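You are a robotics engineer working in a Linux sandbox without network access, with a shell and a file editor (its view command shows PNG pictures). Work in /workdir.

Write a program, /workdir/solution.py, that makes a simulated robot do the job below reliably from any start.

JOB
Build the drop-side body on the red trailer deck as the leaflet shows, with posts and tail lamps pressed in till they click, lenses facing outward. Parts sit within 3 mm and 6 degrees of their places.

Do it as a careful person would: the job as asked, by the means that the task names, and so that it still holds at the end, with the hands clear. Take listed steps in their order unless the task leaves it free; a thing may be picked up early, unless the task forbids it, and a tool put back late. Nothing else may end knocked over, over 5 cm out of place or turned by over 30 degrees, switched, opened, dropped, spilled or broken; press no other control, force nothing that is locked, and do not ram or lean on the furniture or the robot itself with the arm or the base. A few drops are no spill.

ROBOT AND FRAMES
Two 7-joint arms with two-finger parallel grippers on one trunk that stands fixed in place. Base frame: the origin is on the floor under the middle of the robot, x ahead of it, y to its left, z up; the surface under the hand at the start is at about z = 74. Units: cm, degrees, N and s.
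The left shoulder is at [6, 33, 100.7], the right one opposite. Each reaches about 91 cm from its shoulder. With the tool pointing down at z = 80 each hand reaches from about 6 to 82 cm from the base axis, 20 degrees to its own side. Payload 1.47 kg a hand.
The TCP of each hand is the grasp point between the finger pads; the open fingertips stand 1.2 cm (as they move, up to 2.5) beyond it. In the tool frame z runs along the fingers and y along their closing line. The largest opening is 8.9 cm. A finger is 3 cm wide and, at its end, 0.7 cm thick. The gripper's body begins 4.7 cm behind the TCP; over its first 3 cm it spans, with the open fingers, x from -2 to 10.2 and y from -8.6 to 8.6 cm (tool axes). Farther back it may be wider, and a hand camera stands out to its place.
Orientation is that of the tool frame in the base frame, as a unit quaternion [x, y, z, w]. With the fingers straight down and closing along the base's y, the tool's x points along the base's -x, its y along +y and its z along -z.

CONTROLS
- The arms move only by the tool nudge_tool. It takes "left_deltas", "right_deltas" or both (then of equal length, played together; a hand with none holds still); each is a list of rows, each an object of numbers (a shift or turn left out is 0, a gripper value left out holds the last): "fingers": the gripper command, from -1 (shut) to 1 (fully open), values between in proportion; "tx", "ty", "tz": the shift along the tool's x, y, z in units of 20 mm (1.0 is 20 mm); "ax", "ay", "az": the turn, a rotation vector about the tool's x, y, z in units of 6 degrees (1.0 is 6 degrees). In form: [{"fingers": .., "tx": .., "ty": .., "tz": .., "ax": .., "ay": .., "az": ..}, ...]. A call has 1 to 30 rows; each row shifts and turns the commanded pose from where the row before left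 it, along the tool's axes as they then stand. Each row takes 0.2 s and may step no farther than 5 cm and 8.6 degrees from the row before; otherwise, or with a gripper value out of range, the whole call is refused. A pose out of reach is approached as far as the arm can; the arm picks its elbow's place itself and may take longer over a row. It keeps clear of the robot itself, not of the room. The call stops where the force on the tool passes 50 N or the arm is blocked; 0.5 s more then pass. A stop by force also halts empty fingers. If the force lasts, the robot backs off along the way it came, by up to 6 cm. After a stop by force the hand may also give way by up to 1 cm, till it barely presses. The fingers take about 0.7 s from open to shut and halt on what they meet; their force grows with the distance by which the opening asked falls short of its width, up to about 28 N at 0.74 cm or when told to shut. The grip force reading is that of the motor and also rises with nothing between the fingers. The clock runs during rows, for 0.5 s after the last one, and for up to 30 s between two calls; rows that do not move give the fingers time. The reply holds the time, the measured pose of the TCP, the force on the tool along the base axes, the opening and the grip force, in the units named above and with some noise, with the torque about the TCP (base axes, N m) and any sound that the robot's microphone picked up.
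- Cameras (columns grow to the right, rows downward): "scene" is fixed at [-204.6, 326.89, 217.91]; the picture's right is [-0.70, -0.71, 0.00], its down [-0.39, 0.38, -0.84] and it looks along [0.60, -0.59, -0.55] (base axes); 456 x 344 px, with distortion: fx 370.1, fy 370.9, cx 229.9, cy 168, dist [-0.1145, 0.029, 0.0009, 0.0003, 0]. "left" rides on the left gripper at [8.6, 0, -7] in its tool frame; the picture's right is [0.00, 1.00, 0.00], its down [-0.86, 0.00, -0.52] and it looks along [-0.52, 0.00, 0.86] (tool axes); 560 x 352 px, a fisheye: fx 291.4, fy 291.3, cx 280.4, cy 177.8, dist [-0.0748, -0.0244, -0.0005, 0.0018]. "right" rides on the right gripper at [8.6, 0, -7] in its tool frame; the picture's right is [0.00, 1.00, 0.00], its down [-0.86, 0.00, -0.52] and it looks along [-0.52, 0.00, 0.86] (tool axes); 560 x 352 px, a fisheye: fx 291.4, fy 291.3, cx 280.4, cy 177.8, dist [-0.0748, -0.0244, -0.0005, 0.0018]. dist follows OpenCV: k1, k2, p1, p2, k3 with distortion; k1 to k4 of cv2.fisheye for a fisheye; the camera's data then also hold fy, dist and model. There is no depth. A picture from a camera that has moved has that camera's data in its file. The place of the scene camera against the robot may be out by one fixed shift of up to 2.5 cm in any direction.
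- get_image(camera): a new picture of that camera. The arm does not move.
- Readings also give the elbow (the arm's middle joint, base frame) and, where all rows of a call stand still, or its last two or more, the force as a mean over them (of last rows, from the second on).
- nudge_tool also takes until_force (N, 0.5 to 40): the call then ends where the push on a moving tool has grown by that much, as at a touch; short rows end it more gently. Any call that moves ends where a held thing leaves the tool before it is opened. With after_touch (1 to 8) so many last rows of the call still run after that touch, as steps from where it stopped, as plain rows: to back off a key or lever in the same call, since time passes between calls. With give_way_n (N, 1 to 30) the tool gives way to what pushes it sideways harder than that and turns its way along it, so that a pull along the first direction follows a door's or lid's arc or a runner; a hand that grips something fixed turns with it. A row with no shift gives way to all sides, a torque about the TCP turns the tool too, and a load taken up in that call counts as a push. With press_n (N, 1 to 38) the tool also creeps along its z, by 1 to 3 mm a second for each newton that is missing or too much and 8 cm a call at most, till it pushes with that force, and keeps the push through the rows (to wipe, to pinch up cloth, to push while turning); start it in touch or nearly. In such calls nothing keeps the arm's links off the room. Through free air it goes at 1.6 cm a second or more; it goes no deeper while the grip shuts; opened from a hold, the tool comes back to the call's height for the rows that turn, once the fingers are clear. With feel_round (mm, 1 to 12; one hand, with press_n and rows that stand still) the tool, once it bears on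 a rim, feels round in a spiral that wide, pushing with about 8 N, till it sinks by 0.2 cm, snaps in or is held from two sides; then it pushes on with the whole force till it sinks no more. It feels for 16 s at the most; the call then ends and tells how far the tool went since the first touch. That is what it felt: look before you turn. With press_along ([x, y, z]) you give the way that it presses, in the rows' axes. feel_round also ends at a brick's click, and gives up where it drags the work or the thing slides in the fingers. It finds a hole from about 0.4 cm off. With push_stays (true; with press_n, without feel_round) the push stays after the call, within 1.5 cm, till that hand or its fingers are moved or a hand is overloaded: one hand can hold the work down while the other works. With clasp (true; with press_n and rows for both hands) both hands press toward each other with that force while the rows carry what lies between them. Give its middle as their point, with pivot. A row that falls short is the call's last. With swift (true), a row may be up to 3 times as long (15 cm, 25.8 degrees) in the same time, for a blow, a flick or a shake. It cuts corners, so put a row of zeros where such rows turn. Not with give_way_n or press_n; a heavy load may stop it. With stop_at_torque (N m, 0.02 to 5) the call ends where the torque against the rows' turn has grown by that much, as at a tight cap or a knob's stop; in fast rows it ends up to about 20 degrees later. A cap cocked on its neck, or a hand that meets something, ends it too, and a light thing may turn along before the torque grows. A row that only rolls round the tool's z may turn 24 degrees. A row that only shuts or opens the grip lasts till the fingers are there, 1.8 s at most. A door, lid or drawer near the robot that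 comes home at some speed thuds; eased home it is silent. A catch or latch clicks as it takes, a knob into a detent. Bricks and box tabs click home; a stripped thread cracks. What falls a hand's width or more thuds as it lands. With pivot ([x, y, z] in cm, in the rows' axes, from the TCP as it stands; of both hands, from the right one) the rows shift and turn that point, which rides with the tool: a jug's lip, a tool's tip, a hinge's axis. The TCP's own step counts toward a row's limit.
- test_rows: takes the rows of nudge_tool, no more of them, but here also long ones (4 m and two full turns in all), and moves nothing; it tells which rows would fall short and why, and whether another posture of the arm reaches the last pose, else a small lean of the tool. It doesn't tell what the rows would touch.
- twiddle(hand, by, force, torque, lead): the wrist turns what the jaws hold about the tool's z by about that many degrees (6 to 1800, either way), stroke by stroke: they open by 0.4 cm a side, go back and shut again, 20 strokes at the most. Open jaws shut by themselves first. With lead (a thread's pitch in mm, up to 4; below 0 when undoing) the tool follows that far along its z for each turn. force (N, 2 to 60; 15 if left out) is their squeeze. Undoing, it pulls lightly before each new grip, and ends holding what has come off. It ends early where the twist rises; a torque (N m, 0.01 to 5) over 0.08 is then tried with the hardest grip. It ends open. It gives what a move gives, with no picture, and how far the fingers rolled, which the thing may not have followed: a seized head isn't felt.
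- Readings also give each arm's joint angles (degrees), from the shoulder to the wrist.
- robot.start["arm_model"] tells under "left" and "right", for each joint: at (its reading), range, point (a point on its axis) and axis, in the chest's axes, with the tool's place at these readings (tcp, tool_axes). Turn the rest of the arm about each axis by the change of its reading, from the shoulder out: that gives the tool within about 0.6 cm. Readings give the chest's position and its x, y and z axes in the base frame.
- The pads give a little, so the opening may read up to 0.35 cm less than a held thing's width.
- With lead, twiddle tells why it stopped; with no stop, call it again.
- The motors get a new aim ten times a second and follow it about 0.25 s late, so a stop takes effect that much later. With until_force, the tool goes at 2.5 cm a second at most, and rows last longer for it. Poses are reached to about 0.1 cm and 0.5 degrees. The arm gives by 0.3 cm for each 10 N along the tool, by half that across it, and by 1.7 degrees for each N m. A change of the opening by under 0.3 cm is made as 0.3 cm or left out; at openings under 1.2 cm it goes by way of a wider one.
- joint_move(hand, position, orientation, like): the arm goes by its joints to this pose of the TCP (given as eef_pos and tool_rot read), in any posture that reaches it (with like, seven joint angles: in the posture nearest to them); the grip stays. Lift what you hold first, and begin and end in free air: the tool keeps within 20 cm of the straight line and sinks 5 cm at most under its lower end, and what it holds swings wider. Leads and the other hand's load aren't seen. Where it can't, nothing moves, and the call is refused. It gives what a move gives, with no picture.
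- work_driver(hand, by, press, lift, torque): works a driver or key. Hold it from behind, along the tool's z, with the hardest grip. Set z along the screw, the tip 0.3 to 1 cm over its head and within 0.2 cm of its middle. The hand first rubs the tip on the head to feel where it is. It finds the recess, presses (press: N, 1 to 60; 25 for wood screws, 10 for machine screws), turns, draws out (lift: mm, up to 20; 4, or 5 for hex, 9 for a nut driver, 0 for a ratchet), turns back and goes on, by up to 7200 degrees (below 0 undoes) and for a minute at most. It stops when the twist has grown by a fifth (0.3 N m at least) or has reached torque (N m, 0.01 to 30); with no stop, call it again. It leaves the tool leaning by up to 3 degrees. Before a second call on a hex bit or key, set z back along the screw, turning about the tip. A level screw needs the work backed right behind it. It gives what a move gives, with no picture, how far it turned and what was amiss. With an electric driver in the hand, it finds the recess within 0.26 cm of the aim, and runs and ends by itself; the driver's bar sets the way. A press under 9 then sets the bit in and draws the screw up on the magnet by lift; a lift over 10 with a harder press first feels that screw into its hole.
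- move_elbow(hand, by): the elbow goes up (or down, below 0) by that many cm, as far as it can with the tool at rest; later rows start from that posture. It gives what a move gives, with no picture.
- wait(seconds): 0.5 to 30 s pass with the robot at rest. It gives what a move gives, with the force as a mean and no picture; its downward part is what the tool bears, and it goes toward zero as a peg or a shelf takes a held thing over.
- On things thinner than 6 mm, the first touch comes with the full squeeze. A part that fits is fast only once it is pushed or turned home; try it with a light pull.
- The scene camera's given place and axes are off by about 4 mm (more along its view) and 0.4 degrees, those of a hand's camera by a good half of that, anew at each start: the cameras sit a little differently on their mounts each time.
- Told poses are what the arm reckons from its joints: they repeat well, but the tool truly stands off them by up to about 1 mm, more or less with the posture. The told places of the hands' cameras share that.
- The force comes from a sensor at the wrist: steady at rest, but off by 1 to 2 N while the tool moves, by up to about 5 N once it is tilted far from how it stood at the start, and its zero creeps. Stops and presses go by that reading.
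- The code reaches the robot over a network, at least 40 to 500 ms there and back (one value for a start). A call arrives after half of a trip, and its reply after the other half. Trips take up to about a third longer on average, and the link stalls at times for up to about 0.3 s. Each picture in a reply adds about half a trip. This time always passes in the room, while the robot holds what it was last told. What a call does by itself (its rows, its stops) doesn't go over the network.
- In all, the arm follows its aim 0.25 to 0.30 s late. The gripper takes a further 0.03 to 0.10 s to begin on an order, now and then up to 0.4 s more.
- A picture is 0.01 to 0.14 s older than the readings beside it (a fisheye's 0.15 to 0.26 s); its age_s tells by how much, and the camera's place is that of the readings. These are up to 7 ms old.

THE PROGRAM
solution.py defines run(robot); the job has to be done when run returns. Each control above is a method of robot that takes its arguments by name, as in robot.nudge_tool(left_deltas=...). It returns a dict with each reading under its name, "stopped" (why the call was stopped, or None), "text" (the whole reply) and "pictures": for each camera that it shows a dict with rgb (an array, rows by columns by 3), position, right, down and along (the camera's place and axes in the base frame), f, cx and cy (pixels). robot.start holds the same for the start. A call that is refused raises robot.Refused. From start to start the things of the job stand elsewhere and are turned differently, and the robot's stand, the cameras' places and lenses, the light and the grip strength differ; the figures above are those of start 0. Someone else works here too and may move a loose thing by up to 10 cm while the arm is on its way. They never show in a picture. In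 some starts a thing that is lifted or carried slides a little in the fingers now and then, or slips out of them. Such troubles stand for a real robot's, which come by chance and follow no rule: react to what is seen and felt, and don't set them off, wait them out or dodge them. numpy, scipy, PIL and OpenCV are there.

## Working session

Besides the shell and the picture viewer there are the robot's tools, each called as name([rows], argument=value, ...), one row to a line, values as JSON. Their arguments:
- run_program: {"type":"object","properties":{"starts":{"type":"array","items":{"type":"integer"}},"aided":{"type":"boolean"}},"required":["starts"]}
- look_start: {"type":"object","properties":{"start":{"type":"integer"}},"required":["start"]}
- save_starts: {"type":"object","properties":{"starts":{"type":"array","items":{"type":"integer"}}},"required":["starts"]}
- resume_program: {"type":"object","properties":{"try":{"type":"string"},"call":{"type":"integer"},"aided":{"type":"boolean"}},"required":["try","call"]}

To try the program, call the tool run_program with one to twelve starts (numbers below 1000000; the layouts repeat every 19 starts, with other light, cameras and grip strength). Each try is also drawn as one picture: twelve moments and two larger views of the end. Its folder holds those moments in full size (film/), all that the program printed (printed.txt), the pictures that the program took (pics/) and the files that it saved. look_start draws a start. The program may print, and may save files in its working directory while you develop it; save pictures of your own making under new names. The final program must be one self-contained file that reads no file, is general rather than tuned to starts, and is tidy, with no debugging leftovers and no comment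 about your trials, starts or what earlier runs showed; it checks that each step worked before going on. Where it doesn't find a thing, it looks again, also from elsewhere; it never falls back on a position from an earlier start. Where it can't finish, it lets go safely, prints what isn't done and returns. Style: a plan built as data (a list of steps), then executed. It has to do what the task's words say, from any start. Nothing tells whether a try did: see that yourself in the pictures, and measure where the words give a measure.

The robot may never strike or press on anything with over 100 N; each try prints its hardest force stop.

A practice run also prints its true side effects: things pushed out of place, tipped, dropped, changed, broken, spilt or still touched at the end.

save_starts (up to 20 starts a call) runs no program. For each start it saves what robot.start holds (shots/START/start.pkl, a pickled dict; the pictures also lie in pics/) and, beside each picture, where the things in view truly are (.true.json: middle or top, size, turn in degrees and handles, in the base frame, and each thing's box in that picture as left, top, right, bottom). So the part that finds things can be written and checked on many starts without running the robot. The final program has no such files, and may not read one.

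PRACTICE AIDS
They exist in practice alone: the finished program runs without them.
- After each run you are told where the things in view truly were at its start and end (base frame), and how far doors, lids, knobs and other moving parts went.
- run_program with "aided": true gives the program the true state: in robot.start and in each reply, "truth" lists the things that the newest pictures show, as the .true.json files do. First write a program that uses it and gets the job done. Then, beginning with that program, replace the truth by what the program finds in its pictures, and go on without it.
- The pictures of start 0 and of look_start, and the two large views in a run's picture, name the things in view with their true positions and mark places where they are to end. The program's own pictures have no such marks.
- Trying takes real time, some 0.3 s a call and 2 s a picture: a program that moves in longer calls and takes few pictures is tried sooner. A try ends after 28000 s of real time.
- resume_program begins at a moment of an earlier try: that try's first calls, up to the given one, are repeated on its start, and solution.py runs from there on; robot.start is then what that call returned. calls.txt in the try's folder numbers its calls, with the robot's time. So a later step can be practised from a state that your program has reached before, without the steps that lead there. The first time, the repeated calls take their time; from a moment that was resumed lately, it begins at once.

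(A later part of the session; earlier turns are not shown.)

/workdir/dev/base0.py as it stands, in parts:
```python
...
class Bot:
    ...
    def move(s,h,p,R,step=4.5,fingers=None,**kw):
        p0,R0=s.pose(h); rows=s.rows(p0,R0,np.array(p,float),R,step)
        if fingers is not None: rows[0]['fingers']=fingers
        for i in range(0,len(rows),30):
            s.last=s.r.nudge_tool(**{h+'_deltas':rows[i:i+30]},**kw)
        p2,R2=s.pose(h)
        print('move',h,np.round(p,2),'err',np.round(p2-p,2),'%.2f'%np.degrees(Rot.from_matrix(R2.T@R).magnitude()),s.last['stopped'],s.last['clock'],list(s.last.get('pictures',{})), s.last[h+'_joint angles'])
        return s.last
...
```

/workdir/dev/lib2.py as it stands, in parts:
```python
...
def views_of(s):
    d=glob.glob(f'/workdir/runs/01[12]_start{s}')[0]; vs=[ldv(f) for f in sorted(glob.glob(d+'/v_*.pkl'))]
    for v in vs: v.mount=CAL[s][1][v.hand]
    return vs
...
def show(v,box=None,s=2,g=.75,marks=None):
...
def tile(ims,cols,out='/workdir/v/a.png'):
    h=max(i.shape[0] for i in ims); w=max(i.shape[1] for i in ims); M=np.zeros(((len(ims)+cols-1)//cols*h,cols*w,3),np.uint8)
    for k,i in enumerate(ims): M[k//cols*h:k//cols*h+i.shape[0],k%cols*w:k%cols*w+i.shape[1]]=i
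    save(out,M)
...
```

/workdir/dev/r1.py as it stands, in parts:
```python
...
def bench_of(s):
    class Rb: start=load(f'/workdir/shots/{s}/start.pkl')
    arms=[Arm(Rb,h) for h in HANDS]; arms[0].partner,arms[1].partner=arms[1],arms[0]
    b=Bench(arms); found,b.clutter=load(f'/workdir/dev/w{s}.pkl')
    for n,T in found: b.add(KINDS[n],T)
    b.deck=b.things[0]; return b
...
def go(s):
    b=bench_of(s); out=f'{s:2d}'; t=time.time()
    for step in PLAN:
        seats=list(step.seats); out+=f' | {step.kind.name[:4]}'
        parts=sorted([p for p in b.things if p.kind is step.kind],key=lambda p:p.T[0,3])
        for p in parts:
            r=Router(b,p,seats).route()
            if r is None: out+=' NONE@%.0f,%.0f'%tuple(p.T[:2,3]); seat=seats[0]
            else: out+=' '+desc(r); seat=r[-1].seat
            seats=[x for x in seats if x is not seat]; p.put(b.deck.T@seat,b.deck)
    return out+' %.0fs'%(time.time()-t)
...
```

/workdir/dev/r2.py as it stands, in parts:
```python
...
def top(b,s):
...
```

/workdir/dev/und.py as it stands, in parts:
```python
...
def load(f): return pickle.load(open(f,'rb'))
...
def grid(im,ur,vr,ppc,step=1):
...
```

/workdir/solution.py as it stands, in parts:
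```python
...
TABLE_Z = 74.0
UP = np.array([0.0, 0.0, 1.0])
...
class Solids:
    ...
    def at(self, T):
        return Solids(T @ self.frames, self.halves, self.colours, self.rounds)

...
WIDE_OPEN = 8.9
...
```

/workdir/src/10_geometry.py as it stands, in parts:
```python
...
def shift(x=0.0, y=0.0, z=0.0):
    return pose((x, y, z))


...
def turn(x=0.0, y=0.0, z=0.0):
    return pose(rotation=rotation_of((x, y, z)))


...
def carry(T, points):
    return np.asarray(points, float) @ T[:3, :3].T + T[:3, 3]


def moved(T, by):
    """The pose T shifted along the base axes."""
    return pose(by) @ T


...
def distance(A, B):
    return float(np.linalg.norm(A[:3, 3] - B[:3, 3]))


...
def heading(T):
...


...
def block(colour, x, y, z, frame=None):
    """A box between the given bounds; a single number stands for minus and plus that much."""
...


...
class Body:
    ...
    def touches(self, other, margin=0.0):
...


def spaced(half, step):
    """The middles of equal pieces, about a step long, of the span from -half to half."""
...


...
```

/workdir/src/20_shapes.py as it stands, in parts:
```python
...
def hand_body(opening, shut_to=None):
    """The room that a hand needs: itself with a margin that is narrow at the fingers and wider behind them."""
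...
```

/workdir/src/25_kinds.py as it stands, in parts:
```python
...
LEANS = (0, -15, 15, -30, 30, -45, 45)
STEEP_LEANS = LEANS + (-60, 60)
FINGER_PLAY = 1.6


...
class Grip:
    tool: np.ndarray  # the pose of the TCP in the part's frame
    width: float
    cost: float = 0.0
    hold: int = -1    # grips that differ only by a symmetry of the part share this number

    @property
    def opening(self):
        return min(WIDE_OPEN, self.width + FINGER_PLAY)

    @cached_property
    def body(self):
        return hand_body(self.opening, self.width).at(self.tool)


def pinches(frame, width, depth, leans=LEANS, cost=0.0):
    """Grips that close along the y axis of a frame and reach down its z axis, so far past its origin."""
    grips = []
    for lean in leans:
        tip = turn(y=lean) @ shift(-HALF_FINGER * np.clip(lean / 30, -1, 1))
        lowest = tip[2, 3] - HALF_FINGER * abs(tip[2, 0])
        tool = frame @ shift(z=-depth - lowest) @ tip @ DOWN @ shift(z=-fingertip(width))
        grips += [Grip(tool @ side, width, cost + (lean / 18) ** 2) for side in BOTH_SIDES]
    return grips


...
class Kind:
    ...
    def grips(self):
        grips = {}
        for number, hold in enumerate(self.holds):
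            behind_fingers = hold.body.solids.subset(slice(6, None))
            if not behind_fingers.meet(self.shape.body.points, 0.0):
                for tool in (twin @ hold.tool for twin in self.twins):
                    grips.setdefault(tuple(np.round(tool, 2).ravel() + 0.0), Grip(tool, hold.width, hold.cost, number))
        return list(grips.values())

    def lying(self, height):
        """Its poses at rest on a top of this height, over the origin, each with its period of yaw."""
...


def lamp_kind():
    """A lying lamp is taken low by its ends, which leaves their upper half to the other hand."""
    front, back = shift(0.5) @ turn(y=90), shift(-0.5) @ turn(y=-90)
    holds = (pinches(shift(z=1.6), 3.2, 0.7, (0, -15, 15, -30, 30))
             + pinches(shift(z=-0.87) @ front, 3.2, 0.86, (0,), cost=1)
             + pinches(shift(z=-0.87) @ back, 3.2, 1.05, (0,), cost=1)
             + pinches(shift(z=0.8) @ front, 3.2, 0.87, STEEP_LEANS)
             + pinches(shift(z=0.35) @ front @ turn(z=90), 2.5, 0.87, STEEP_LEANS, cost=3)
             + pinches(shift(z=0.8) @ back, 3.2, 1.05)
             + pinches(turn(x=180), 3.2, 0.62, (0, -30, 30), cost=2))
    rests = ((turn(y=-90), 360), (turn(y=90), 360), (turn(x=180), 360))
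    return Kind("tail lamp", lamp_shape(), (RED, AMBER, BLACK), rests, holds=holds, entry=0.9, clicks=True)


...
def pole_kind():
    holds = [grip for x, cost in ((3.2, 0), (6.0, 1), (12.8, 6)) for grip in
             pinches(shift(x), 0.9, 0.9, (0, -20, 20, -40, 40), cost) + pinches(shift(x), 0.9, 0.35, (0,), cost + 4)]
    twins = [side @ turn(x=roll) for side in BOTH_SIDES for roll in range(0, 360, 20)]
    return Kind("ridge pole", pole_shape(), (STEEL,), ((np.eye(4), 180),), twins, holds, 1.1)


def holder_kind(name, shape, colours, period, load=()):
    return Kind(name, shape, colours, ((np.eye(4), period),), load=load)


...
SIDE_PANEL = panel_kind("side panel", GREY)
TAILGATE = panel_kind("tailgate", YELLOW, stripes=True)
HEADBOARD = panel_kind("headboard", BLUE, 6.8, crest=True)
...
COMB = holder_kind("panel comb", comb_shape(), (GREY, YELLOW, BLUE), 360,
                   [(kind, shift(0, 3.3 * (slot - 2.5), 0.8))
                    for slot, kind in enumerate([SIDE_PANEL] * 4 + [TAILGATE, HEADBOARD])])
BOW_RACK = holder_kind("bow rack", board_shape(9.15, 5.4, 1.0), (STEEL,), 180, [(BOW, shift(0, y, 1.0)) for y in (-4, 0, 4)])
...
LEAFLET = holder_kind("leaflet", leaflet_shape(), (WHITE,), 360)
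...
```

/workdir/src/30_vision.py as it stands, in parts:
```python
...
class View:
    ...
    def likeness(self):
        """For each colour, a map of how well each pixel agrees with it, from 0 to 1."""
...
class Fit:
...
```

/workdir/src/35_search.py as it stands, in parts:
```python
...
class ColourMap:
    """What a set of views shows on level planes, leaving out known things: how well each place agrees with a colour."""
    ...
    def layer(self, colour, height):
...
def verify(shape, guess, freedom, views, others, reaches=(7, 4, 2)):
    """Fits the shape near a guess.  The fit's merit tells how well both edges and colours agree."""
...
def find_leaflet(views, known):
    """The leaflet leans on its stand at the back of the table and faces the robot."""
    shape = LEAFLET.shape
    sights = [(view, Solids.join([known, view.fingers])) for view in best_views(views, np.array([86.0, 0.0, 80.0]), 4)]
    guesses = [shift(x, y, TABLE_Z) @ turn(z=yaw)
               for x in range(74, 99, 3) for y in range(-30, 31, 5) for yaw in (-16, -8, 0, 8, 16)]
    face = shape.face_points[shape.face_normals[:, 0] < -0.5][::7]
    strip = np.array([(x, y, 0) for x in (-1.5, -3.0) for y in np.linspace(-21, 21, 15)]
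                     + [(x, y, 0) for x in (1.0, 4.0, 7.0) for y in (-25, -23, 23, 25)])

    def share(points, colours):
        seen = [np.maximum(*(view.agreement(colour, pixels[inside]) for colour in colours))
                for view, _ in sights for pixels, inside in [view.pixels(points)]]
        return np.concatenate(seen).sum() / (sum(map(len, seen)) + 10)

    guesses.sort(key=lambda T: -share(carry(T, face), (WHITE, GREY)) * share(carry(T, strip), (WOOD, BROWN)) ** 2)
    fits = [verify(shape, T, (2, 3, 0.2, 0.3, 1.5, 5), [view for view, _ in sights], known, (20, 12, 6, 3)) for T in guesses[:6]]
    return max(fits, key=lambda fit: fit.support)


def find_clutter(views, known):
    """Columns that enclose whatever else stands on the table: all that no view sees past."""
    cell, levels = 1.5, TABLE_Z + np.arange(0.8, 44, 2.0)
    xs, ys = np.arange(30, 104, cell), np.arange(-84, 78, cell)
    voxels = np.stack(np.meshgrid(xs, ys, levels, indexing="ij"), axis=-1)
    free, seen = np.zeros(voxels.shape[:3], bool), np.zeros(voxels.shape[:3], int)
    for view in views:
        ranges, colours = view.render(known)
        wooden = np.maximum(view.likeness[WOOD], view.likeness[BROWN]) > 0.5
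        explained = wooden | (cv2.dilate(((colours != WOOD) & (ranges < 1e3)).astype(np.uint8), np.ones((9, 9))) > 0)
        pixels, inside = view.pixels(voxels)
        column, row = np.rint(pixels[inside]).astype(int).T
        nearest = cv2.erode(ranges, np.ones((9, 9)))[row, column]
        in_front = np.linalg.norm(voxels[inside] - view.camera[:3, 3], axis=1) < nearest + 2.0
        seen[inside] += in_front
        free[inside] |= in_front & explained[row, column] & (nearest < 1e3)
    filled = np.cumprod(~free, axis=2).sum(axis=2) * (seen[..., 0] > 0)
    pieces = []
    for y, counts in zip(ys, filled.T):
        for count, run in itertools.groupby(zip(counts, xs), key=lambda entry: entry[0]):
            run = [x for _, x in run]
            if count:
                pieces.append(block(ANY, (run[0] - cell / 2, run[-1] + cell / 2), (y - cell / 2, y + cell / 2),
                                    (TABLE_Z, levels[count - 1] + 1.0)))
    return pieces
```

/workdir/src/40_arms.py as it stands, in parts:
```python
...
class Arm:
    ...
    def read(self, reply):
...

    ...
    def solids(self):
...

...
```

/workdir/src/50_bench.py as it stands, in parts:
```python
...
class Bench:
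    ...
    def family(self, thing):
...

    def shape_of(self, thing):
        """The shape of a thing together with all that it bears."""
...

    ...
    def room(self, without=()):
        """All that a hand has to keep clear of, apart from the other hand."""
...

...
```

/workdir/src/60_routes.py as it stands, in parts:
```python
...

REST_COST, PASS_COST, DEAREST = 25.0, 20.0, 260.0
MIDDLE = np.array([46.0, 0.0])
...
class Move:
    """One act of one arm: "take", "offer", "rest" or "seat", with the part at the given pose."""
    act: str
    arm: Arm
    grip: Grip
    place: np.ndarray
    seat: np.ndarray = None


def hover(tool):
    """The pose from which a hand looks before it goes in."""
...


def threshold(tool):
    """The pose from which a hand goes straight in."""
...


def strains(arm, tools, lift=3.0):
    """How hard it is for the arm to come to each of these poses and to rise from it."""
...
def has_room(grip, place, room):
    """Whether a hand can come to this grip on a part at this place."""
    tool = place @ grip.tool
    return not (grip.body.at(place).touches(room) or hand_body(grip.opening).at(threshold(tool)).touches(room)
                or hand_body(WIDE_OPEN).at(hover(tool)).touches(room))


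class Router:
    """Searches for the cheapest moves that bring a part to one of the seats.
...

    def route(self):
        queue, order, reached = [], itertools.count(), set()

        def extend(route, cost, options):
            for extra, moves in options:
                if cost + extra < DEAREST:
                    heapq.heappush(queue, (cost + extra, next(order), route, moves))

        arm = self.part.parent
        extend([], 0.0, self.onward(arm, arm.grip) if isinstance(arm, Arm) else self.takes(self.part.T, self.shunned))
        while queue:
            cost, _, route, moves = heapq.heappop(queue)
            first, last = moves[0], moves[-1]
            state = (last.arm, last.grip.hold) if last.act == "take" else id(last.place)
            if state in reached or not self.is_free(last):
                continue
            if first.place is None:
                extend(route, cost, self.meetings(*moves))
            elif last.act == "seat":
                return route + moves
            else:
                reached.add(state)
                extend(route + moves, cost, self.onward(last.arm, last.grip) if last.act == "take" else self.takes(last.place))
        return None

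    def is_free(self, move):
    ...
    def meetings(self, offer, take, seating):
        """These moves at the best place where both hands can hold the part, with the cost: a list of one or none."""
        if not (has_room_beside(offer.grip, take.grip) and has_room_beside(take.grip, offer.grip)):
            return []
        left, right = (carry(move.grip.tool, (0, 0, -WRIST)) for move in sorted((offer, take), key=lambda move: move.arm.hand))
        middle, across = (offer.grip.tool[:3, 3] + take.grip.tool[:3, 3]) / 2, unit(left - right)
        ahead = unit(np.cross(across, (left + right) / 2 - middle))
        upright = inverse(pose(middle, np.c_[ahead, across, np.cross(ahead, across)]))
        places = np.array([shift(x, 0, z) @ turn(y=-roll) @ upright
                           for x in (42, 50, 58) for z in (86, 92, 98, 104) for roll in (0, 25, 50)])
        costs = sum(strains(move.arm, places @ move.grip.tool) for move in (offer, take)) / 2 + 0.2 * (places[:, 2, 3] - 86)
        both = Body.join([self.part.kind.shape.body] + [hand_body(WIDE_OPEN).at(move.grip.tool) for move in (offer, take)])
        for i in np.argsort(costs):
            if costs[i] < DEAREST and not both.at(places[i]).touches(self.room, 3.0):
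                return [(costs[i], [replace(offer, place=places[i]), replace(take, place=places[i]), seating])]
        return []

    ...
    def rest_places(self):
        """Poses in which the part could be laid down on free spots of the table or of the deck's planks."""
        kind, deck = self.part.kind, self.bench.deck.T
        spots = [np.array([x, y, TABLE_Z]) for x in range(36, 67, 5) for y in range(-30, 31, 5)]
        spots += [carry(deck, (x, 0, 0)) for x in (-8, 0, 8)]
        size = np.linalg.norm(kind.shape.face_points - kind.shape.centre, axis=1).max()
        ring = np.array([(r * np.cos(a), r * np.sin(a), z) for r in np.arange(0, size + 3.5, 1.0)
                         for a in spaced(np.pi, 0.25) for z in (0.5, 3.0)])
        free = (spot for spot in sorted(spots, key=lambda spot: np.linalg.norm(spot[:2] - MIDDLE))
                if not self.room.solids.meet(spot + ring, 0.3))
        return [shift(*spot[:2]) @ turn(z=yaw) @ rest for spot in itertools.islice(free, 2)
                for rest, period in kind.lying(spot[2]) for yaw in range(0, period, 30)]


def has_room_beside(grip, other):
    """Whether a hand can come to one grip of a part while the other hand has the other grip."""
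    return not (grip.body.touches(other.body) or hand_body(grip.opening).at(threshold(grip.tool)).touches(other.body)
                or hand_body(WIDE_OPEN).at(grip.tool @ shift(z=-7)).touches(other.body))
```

View /workdir/v/a.png

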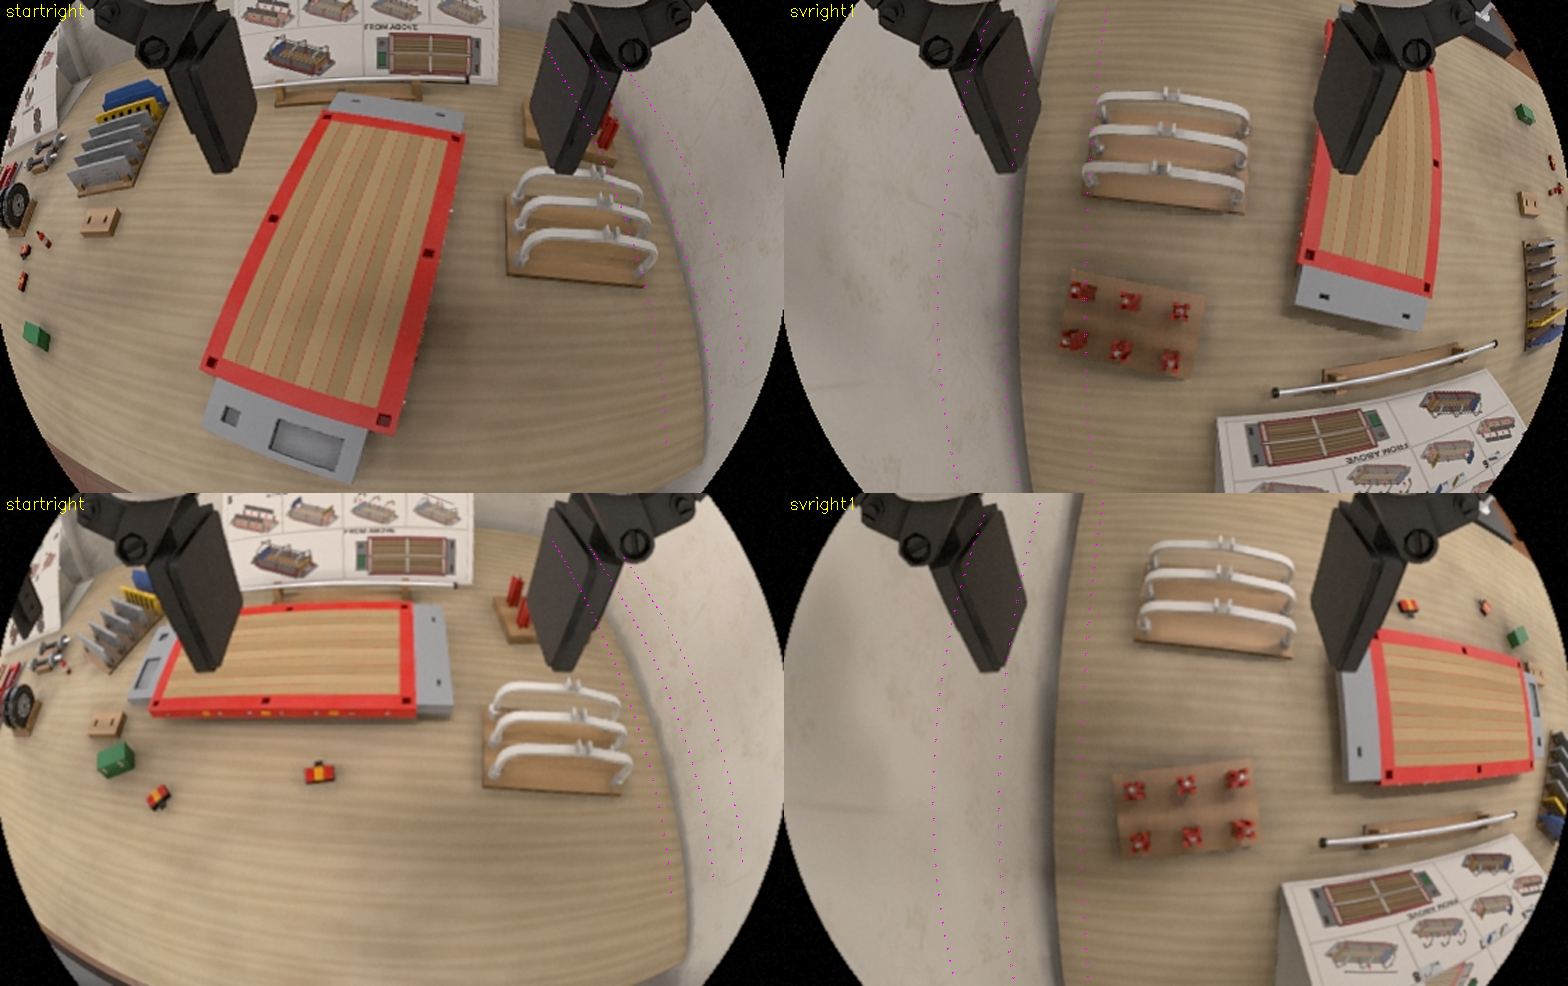

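```bash
cd /workdir && python - <<'E'
p='src/25_kinds.py'; s=open(p).read()
s=s.replace('''FINGER_PLAY = 1.6
''','')
s=s.replace('''    hold: int = -1    # grips that differ only by a symmetry of the part share this number
''','''    play: float = 1.6  # how much wider the fingers stand as they come and go
    hold: int = -1     # grips that differ only by a symmetry of the part share this number
''').replace("self.width + FINGER_PLAY","self.width + self.play").replace("    tool: np.ndarray  # the pose","    tool: np.ndarray   # the pose")
s=s.replace("def pinches(frame, width, depth, leans=LEANS, cost=0.0):","def pinches(frame, width, depth, leans=LEANS, cost=0.0, play=Grip.play):").replace("cost + (lean / 18) ** 2) for","cost + (lean / 18) ** 2, play) for")
s=s.replace("Grip(tool, hold.width, hold.cost, number))","replace(hold, tool=tool, hold=number))")
i=s.index("    holds = (pinches(shift(z=1.6)"); j=s.index("    rests = ((turn(y=-90)")
s=s[:i]+'''    holds = (pinches(shift(z=1.6), 3.2, 0.7, (0, -15, 15, -30, 30))
             + pinches(shift(z=-0.87) @ front, 3.2, 0.83, (0,), cost=1)
             + pinches(shift(z=-0.87) @ back, 3.2, 1.03, (0,), cost=1)
             + pinches(shift(z=0.8) @ front, 3.2, 0.83, STEEP_LEANS, play=1.2)
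             + pinches(shift(z=0.2) @ front, 3.2, 0.83, (45, 52), cost=4)
             + pinches(shift(z=1.4) @ front, 3.2, 0.83, (-45, -52), cost=4)
             + pinches(shift(z=0.35) @ front @ turn(z=90), 2.5, 0.83, STEEP_LEANS, cost=3, play=1.2)
             + pinches(shift(z=0.8) @ back, 3.2, 1.03)
             + pinches(turn(x=180), 3.2, 0.62, (0, -30, 30), cost=2))
'''+s[j:]
s=s.replace("((3.2, 0), (6.0, 1), (12.8, 6))","((3.2, 0), (6.0, 1), (12.8, 6), (15.2, 9))").replace("(0, -20, 20, -40, 40), cost)","(0, -20, 20, -40, 40, 60), cost)")
s=s.replace('''def holder_kind(name, shape, colours, period, load=()):
    return Kind(name, shape, colours, ((np.eye(4), period),), load=load)
''','''def holder_kind(name, shape, colours, period, load=(), holds=()):
    return Kind(name, shape, colours, ((np.eye(4), period),), holds=holds, load=load)
''')
s=s.replace('''enumerate([SIDE_PANEL] * 4 + [TAILGATE, HEADBOARD])])''','''enumerate([SIDE_PANEL] * 4 + [TAILGATE, HEADBOARD])],
                   [grip for x in (-6, 6) for y in (-8.25, -4.95, 8.25)
                    for grip in pinches(shift(x, y, 2.2), 1.74, 0.8, (0, -15, 15), play=0.9)])''')
open(p,'w').write(s)

p='src/35_search.py'; s=open(p).read()
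s=s.replace('''    fits = [verify(shape, T, (2, 3, 0.2, 0.3, 1.5, 5), [view for view, _ in sights], known, (20, 12, 6, 3)) for T in guesses[:6]]
    return max(fits, key=lambda fit: fit.support)
''','''    best, guesses = Fit(guesses[0], 0.0, 0.0, np.ones(6)), guesses[:6]
    for _ in range(3):
        for guess in guesses:
            level = shift(guess[0, 3], guess[1, 3], TABLE_Z) @ turn(z=heading(guess))
            fit = verify(shape, level, (2, 3, 0.2, 0.3, 1.5, 5), [view for view, _ in sights], known, (20, 12, 6, 3))
            best = max(best, fit, key=lambda fit: fit.support)
            if best.support > 0.85:
                return best
        guesses = [best.T @ shift(x, y) @ turn(z=yaw) for y in (-4, 4, -8, 8) for x, yaw in ((0, 0), (2, -10), (2, 10))]
    return best


def find_wall(views, known):
    """The wall that stands at the right end of the table."""
    colour_map = ColourMap(views, known, np.array([(35.0, -76.0), (90.0, -46.0)]))
    bare = np.percentile(colour_map.layer(WOOD, TABLE_Z), 75, axis=1) < 0.55
    edge = colour_map.grid[bare, 0, 1].max(initial=-76.0)
    return block(ANY, (-30, 120), (edge - 20, edge), (TABLE_Z - 4, 200))
''')
open(p,'w').write(s)

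p='src/60_routes.py'; s=open(p).read()
s=s.replace('''    return not (grip.body.at(place).touches(room) or hand_body(grip.opening).at(threshold(tool)).touches(room)
                or hand_body(WIDE_OPEN).at(hover(tool)).touches(room))''','''    hand = hand_body(grip.opening)
    return not any(body.touches(room) for body in (grip.body.at(place), hand.at(threshold(tool)), hand.at(hover(tool))))''')
s=s.replace('''    return not (grip.body.touches(other.body) or hand_body(grip.opening).at(threshold(grip.tool)).touches(other.body)
                or hand_body(WIDE_OPEN).at(grip.tool @ shift(z=-7)).touches(other.body))''','''    hand = hand_body(grip.opening)
    return not any(body.touches(other.body) for body in (grip.body, hand.at(threshold(grip.tool)), hand.at(grip.tool @ shift(z=-7))))


def drags(bench, holder, shifts):
    """For each of these shifts by which a hand can drag the holder over the table: the moves that do it."""
    around, nearby = bench.room(without=bench.family(holder)), bench.room(without=[holder])
    body, grips = bench.shape_of(holder).body, holder.kind.grips
    takes = [(strain + grip.cost, Move("take", arm, grip, holder.T)) for arm in bench.arms
             for grip, strain in zip(grips, strains(arm, [holder.T @ grip.tool for grip in grips])) if strain < DEAREST]
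    takes = [move for _, move in sorted(takes, key=lambda option: option[0]) if has_room(move.grip, move.place, nearby)]
    for by in shifts:
        if not any(body.at(moved(holder.T, share * by + 0.5 * UP)).touches(around, 0.4) for share in (1, 0.75, 0.5, 0.25)):
            ends = ((take, replace(take, act="drag", place=moved(holder.T, by))) for take in takes)
            yield from itertools.islice((list(moves) for moves in ends if has_room(moves[1].grip, moves[1].place, around)
                                         and strains(moves[1].arm, moves[1].place @ moves[1].grip.tool)[0] < DEAREST), 1)


def plan_moves(bench, part, seats, shunned=()):
    """The next moves for a part: its route to a seat or, where that is hard, a drag of the comb that eases it."""
    cost, moves = Router(bench, part, seats, shunned).route()
    comb = next(thing for thing in bench.things if thing.kind is COMB)
    if cost > (HARD if part.parent is comb else DEAREST) and distance(part.T, comb.T) < 30 and not isinstance(part.parent, Arm):
        shifts = sorted((np.array([x, y, 0.0]) for x in range(0, -15, -2) for y in range(-9, 10, 3)), key=np.linalg.norm)
        home, cost = comb.T, cost - DRAG_COST
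        for drag in list(drags(bench, comb, shifts[1:])):
            toll = 3 * distance(home, drag[1].place)
            if toll < cost:
                comb.put(drag[1].place, None)
                eased = Router(bench, part, seats, shunned).route()[0] + toll
                comb.put(home, None)
                cost, moves = min((cost, moves), (eased, drag), key=lambda option: option[0])
    return moves''')
s=s.replace("[hand_body(WIDE_OPEN).at(move.grip.tool) for move in (offer, take)]","[offer.grip.body, take.grip.body]")
s=s.replace("REST_COST, PASS_COST, DEAREST = 25.0, 20.0, 260.0","PASS_COST, REST_COST, DRAG_COST = 20.0, 25.0, 5.0\nHARD, DEAREST = 25.0, 200.0")
s=s.replace("return route + moves\n","return cost, route + moves\n").replace("        return None\n","        return np.inf, []\n")
s=s.replace("    def route(self):\n",'    def route(self):\n        """The cost and the moves; no moves if there is no way."""\n')
s=s.replace("kind.lying(spot[2])","kind.lying(spot[2] + 0.04)").replace('"take", "offer", "rest" or "seat"','"take", "offer", "rest", "drag" or "seat"')
open(p,'w').write(s)
E
cd dev; cat > u4.py <<'E'
from r1 import *
for s in map(int,sys.argv[1:]):
    vs=views_of(s); found,_=load(f'/workdir/dev/w{s}.pkl'); b=bench_of(s); t=time.time()
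    lf=[x for x in b.things if x.kind is LEAFLET][0]; f=find_leaflet(vs,b.solids([lf])); lf.put(f.T,None)
    w=find_wall(vs,b.solids()); cl=[c for c in find_clutter(vs,b.solids()) if c[0][1,3]>w[0][1,3]+10]+[w]
    pickle.dump(([(n,f.T if n=='leaflet' else T) for n,T in found],cl),open(f'/workdir/dev/w{s}.pkl','wb'))
    print(s,'%.2f'%f.support,f.T[:2,3],'%.0f'%heading(f.T),'wall %.1f'%(w[0][1,3]+10),len(cl),'%.0fs'%(time.time()-t),flush=True)
E
python - <<'E'
s=open('r1.py').read()
s=s.replace('''            r=Router(b,p,seats).route()
            if r is None:''','''            r=plan_moves(b,p,seats)
            while r and r[-1].act=='drag':
                c=[x for x in b.things if x.kind is COMB][0]; out+=' D%.0f,%.0f'%tuple((r[-1].place-c.T)[:2,3]); c.put(r[-1].place,None); r=plan_moves(b,p,seats)
            if not r:''')
open('r1.py','w').write(s)
E
cat > rr.sh <<'E'
export OMP_NUM_THREADS=1; (timeout 550 python r1.py 0 1 2 3 4 5 6 7 8 9 > /tmp/a.txt 2>&1 &  timeout 550 python r1.py 10 11 12 13 14 15 16 17 18 > /tmp/b.txt 2>&1; wait); cat /tmp/a.txt /tmp/b.txt | sed -E 's/t([LR])([0-9]+)-s\1\2\b/\1\2/g; s/([LR])0\b/\1/g; s/-oL4.-tR4.-/~/g; s/-oR4.-tL4.-/~/g; s/\| (post|roof)( R[0-9]*)+ \|/|/g; s/\| (post|roof|fire|tool|side)( [LR][0-9]*)+ \|/|/g;s/\| (post|roof|fire|tool|side)( [LR][0-9]*)+ \|/|/g'
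E
export OMP_NUM_THREADS=1; (python u4.py 0 1 2 3 4 5 6 7 8 9 > /tmp/a.txt 2>&1 &  python u4.py 10 11 12 13 14 15 16 17 18 > /tmp/b.txt 2>&1; wait); cat /tmp/a.txt /tmp/b.txt; bash rr.sh
```

```text
0 0.99 [81.11 -8.77] -5 wall -58.8 142 2s
1 1.00 [ 81.43 -10.56] -1 wall -63.6 191 1s
2 0.91 [82.01  0.66] -1 wall -53.6 105 2s
3 0.97 [80.53 -6.88] 3 wall -58.4 144 2s
4 1.00 [81.55 -7.07] 1 wall -54.4 93 2s
5 1.00 [ 81.42 -20.26] 4 wall -68.8 196 2s
6 1.00 [85.12 -9.73] 4 wall -54.4 59 2s
7 0.98 [ 79.71 -10.89] 2 wall -58.8 143 1s
8 0.83 [82.48 -3.78] 0 wall -58.4 126 2s
9 1.00 [ 82.02 -27.98] -1 wall -68.8 199 1s
10 0.99 [ 81.01 -21.12] -3 wall -68.4 198 2s
11 0.99 [80.76 -7.36] 5 wall -54.0 90 2s
12 0.99 [ 80.86 -10.73] 3 wall -58.4 148 2s
13 0.97 [80.55 -6.62] 1 wall -53.6 86 2s
14 0.99 [82.   -0.05] 1 wall -54.0 98 2s
15 0.91 [79.96 -8.12] -0 wall -58.4 148 2s
16 0.97 [ 80.44 -10.68] 0 wall -58.8 126 2s
17 0.99 [ 81.25 -14.54] -1 wall -63.6 209 2s
18 0.64 [ 87.66 -14.54] -5 wall -58.8 104 2s
 0 | tail tL~sR D0,3 tL30-rL30-tL~sR | tail L30 | head tL15(10)-sL15 | ridg tR40(10)-sR40 45s
 1 | tail tL~sR tL~sR | tail L45 | head D-2,0 L15 | ridg R20 5s
 2 | tail tL~sR tL~sR | tail tL15(10)-sL15 | head D-4,0 L15 | ridg tL20-sL 14s
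 3 | tail tL~sR tL~sR | tail L15 | head tL15(12)-sL15 | ridg tR20-sR 4s
 4 | tail tL~sR tL~sR | tail L30 | head tL45(9)-oL34-tR26-sR15 | ridg tR20-oR90-tL90-sL 6s
 5 | tail tL~sR tL15-rL15-tL~sR | side L L L15 D-2,3 L30 | tail D-4,0 L30 | head D-2,0 L | ridg tR20-sR 25s
 6 | tail tL~sR tR52-sR38 | side L L L30 tL15-oL20-tR25-sR30 | tail NONE@79,32 | head NONE@83,32 | ridg tL62-oL41-tR21-sR 10s
 7 | tail tL~sR tL15-rL15-tR~sL | tail L15 | head tL(14)-sL | ridg R 5s
 8 | tail tL~sR NONE@92,34 | tail L15 | head tL(13)-sL | ridg R 4s
 9 | tail tL-oL49-tR56-sR15 tR~sL | post R R R15 R R15 R15(11) | tail tL15(13)-sL15 | head D-6,6 L | ridg R 8s
10 | tail tL~sR tL~sR | tail tL45-oL34-tR26-sR15 | head L15 | ridg R 26s
11 | tail tR-oR49-tL56-sL15 tL~sR | tail tL45(15)-sL45 | head NONE@86,32 | ridg tL20-sL 5s
12 | tail tR~sL tL-rL-tL~sR | fire tL30(13)-sL30 | tail tL(12)-sL | head D-4,0 tL(10)-sL | ridg tR20-sR 8s
13 | tail tL~sR tL15-rL15-tL~sR | tail L15 | head D-2,0 L | ridg tL20-sL 6s
14 | tail tL~sR tL15-rL15-tL~sR | post R R R R R15 tR45(9)-sR45 | tail L15 | head NONE@80,32 | ridg tR44-sR40 6s
15 | tail tL-oL49-tR56-sR15 tL-oL49-tR56-sR15 | tail L15 | head tL30(17)-sL30 | roof R R R15(9) | ridg tR20-sR 5s
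16 | tail tR~sL tL15-rL15-tR~sL | tail L15 | head D-2,0 L | ridg tR20-sR 5s
17 | tail tL52-sL38 tL-oL65-tR69-sR15(13) | tail L15 | head D-2,0 L45 | ridg R 15s
18 | tail tL~sR tL-oL49-tR56-sR15 | side tL1-sL tL1-sL L15 L30 | tail D-2,0 tL30(17)-oL25-tR20-sR15 | head NONE@81,27 | ridg tR20-sR 8s
```

```bash
cd /workdir/dev && cat > r6.py <<'E'
from r2 import *
ims=[]
for s in (6,8,11,14,18):
    b=bench_of(s); comb=[x for x in b.things if x.kind is COMB][0]
    if s!=8:
      for step in PLAN[:5+(s!=6)]:
        for p,seat in zip(sorted([p for p in b.things if p.kind is step.kind],key=lambda p:p.T[0,3]),step.seats): p.put(b.deck.T@seat,b.deck)
    shifts=[np.array([x,y,0.]) for x in range(0,-15,-2) for y in range(-9,13,3)]
    print(s,comb.T[:2,3],[tuple((d[1].place-comb.T)[:2,3].round().astype(int).tolist()) for d in drags(b,comb,shifts)])
    im=top(b,s)[:330]; ims.append(im)
tile(ims,5)
E
OMP_NUM_THREADS=1 python r6.py
```

```text
6 [74.4  32.49] []
8 [68.94 29.54] [(0, -9), (0, -6), (0, -3), (0, 0), (0, 3), (0, 6), (0, 9), (0, 12), (-2, -6), (-2, -3), (-2, 0), (-2, 3), (-2, 6), (-2, 9), (-2, 12), (-4, 6), (-4, 9), (-4, 12), (-6, 9), (-6, 12), (-8, 12), (-10, 12)]
11 [77.96 34.65] []
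14 [71.96 32.82] []
18 [75.05 26.53] [(0, -9), (0, -6), (0, -3), (0, 0), (0, 3), (0, 6), (0, 9), (0, 12), (-2, -9), (-2, -6), (-2, -3), (-2, 0), (-2, 3), (-2, 6), (-2, 9), (-2, 12), (-4, 9), (-4, 12), (-6, 12)]
```

View /workdir/v/a.png

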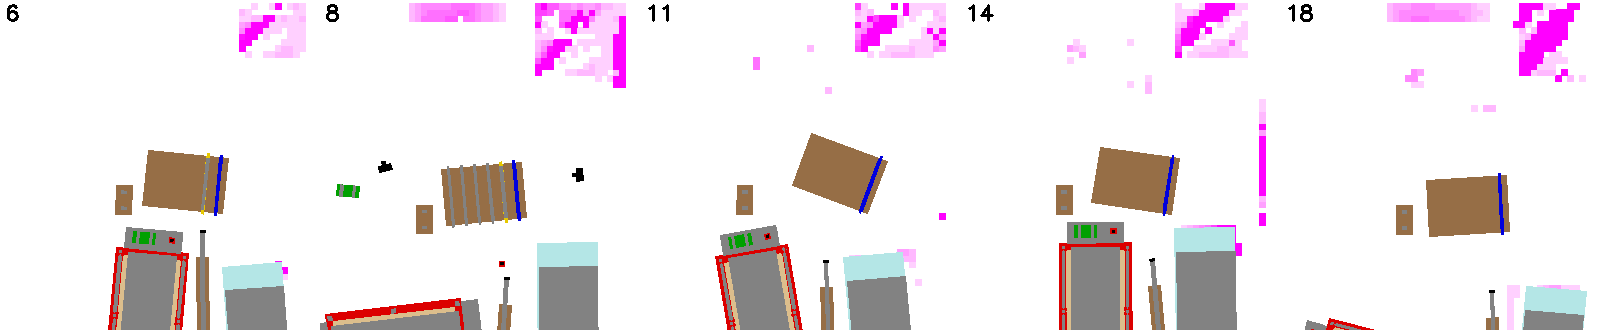

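```bash
cd /workdir/dev && cat > r5.py <<'E'
from r2 import *
ims=[]
for s in (11,18,5,14):
    vs=views_of(s); b=bench_of(s)
    for v in vs:
        if v.name in('svleft1',):
            P=np.array([(x,y,74) for x in range(30,104,1) for y in (50,60,70)],float)
            C=np.vstack([carry(f,[(x,0,z) for x in spaced(h[0],1.5) for z in np.linspace(-h[2],h[2],int(h[2]*3)+1)]) for f,h,_,_ in b.clutter[:-1]])
            ims.append(show(v,s=1.4,marks=[(P,(255,0,255)),(C,(0,255,255)),(C+(.15,0,0),(0,255,255))]))
tile(ims,2)
E
OMP_NUM_THREADS=1 python r5.py
```

```text
(no output)
```

View /workdir/v/a.png

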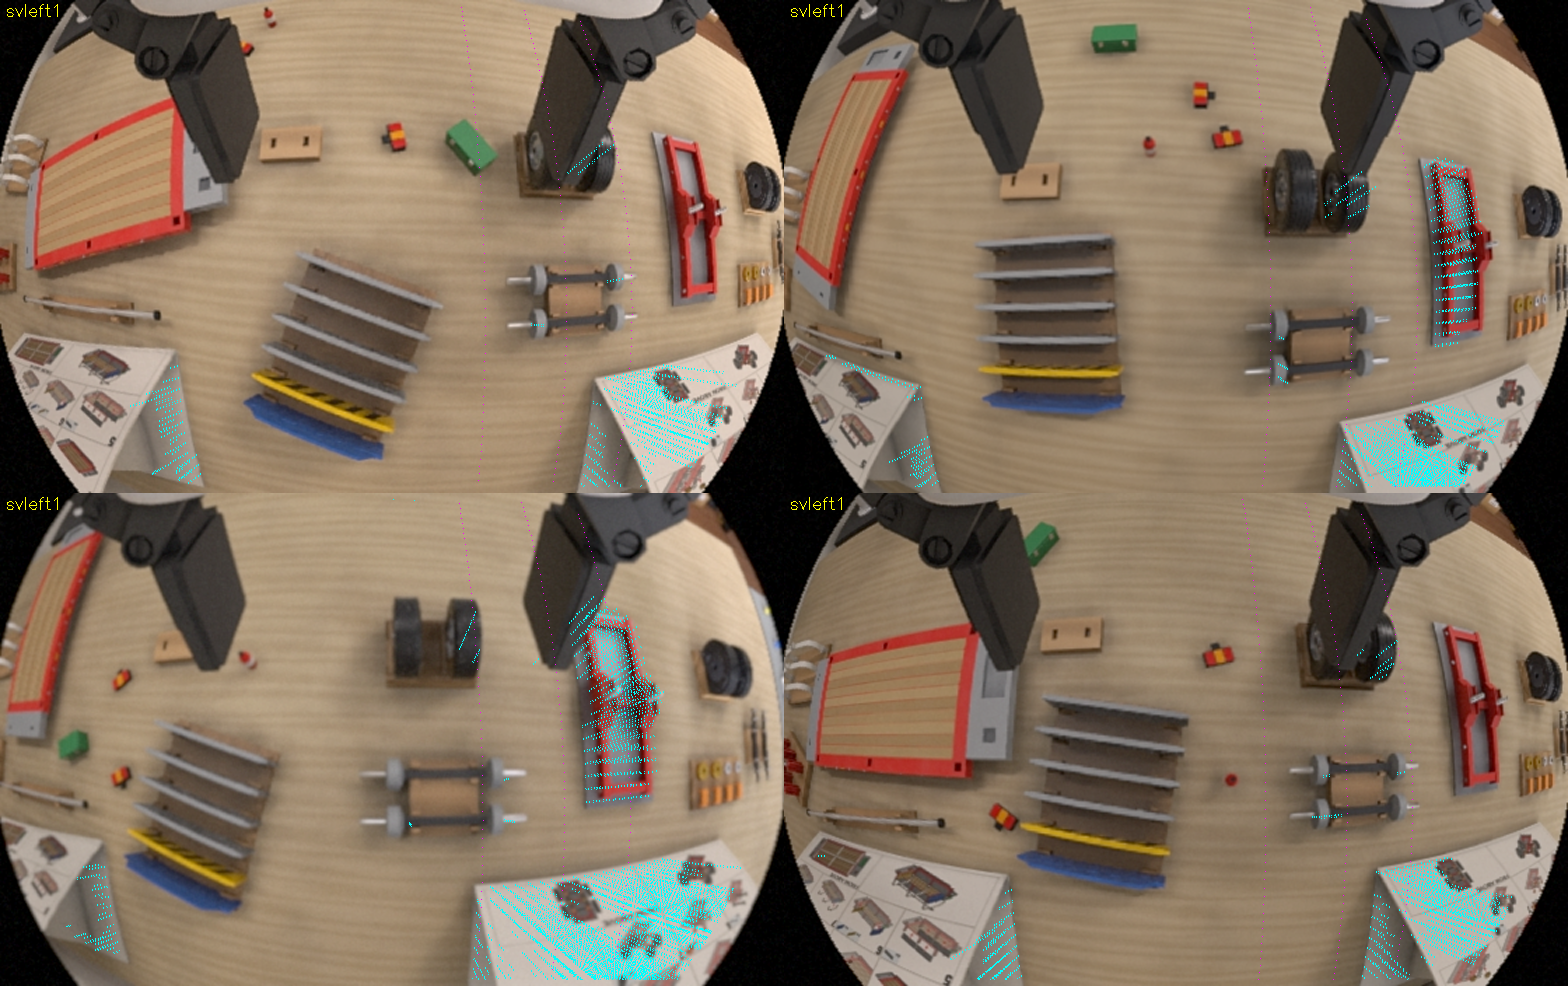

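```bash
cd /workdir && python - <<'E'
p='src/35_search.py'; s=open(p).read()
s=s.replace("wooden = np.maximum(view.likeness[WOOD], view.likeness[BROWN]) > 0.5","wooden = cv2.erode(((view.likeness[WOOD] > 0.4) & (view.likeness[HOLE] < 0.85)).astype(np.uint8), np.ones((3, 3))) > 0")
s=s.replace('''    filled = np.cumprod(~free, axis=2).sum(axis=2) * (seen[..., 0] > 0)
''','''    solid = ~free & (seen[..., :1] > 0)
    for level in (3, 2, 1, 0):
        solid[..., level] |= solid[..., level + 1] & (seen[..., level + 1] > 1)
    filled = np.cumprod(solid, axis=2).sum(axis=2)
''')
s=s.replace('''def find_clutter(views, known):
    """Columns that enclose whatever else stands on the table: all that no view sees past."""
    cell, levels = 1.5, TABLE_Z + np.arange(0.8, 44, 2.0)
    xs, ys = np.arange(30, 104, cell), np.arange(-84, 78, cell)''','''def find_clutter(views, known):
    """The wall, and columns that enclose whatever else stands on the table: all that no view sees past."""
    edge = table_end(views, known)
    cell, levels = 1.5, TABLE_Z + np.arange(0.8, 34, 2.0)
    xs, ys = np.arange(30, 101, cell), np.arange(edge + 3, 78, cell)''')
s=s.replace('''    pieces = []
    for y, counts''','''    pieces = [block(ANY, (-30, 120), (edge - 20, edge), (TABLE_Z - 4, 200))]
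    for y, counts''')
s=s.replace('''def find_wall(views, known):
    """The wall that stands at the right end of the table."""''','''def table_end(views, known):
    """Where the table ends on the right; a wall stands there."""''')
s=s.replace('''    edge = colour_map.grid[bare, 0, 1].max(initial=-76.0)
    return block(ANY, (-30, 120), (edge - 20, edge), (TABLE_Z - 4, 200))
''','''    return colour_map.grid[bare, 0, 1].max(initial=-76.0)
''')
open(p,'w').write(s)
p='src/60_routes.py'; s=open(p).read()
s=s.replace("share * by + 0.5 * UP)","share * by + 0.7 * UP)")
open(p,'w').write(s)
E
cd dev; cat > u4.py <<'E'
from r1 import *
for s in map(int,sys.argv[1:]):
    vs=views_of(s); found,_=load(f'/workdir/dev/w{s}.pkl'); b=bench_of(s); t=time.time()
    cl=find_clutter(vs,b.solids())
    pickle.dump((found,cl),open(f'/workdir/dev/w{s}.pkl','wb'))
E
export OMP_NUM_THREADS=1; (python u4.py 0 1 2 3 4 5 6 7 8 9 &  python u4.py 10 11 12 13 14 15 16 17 18; wait); python - <<'E'
from r2 import *
tile([top(bench_of(s),s)[:600] for s in (11,18,5,14,8,0,3,9,12,16)],5)
E
```

```text
(no output)
```

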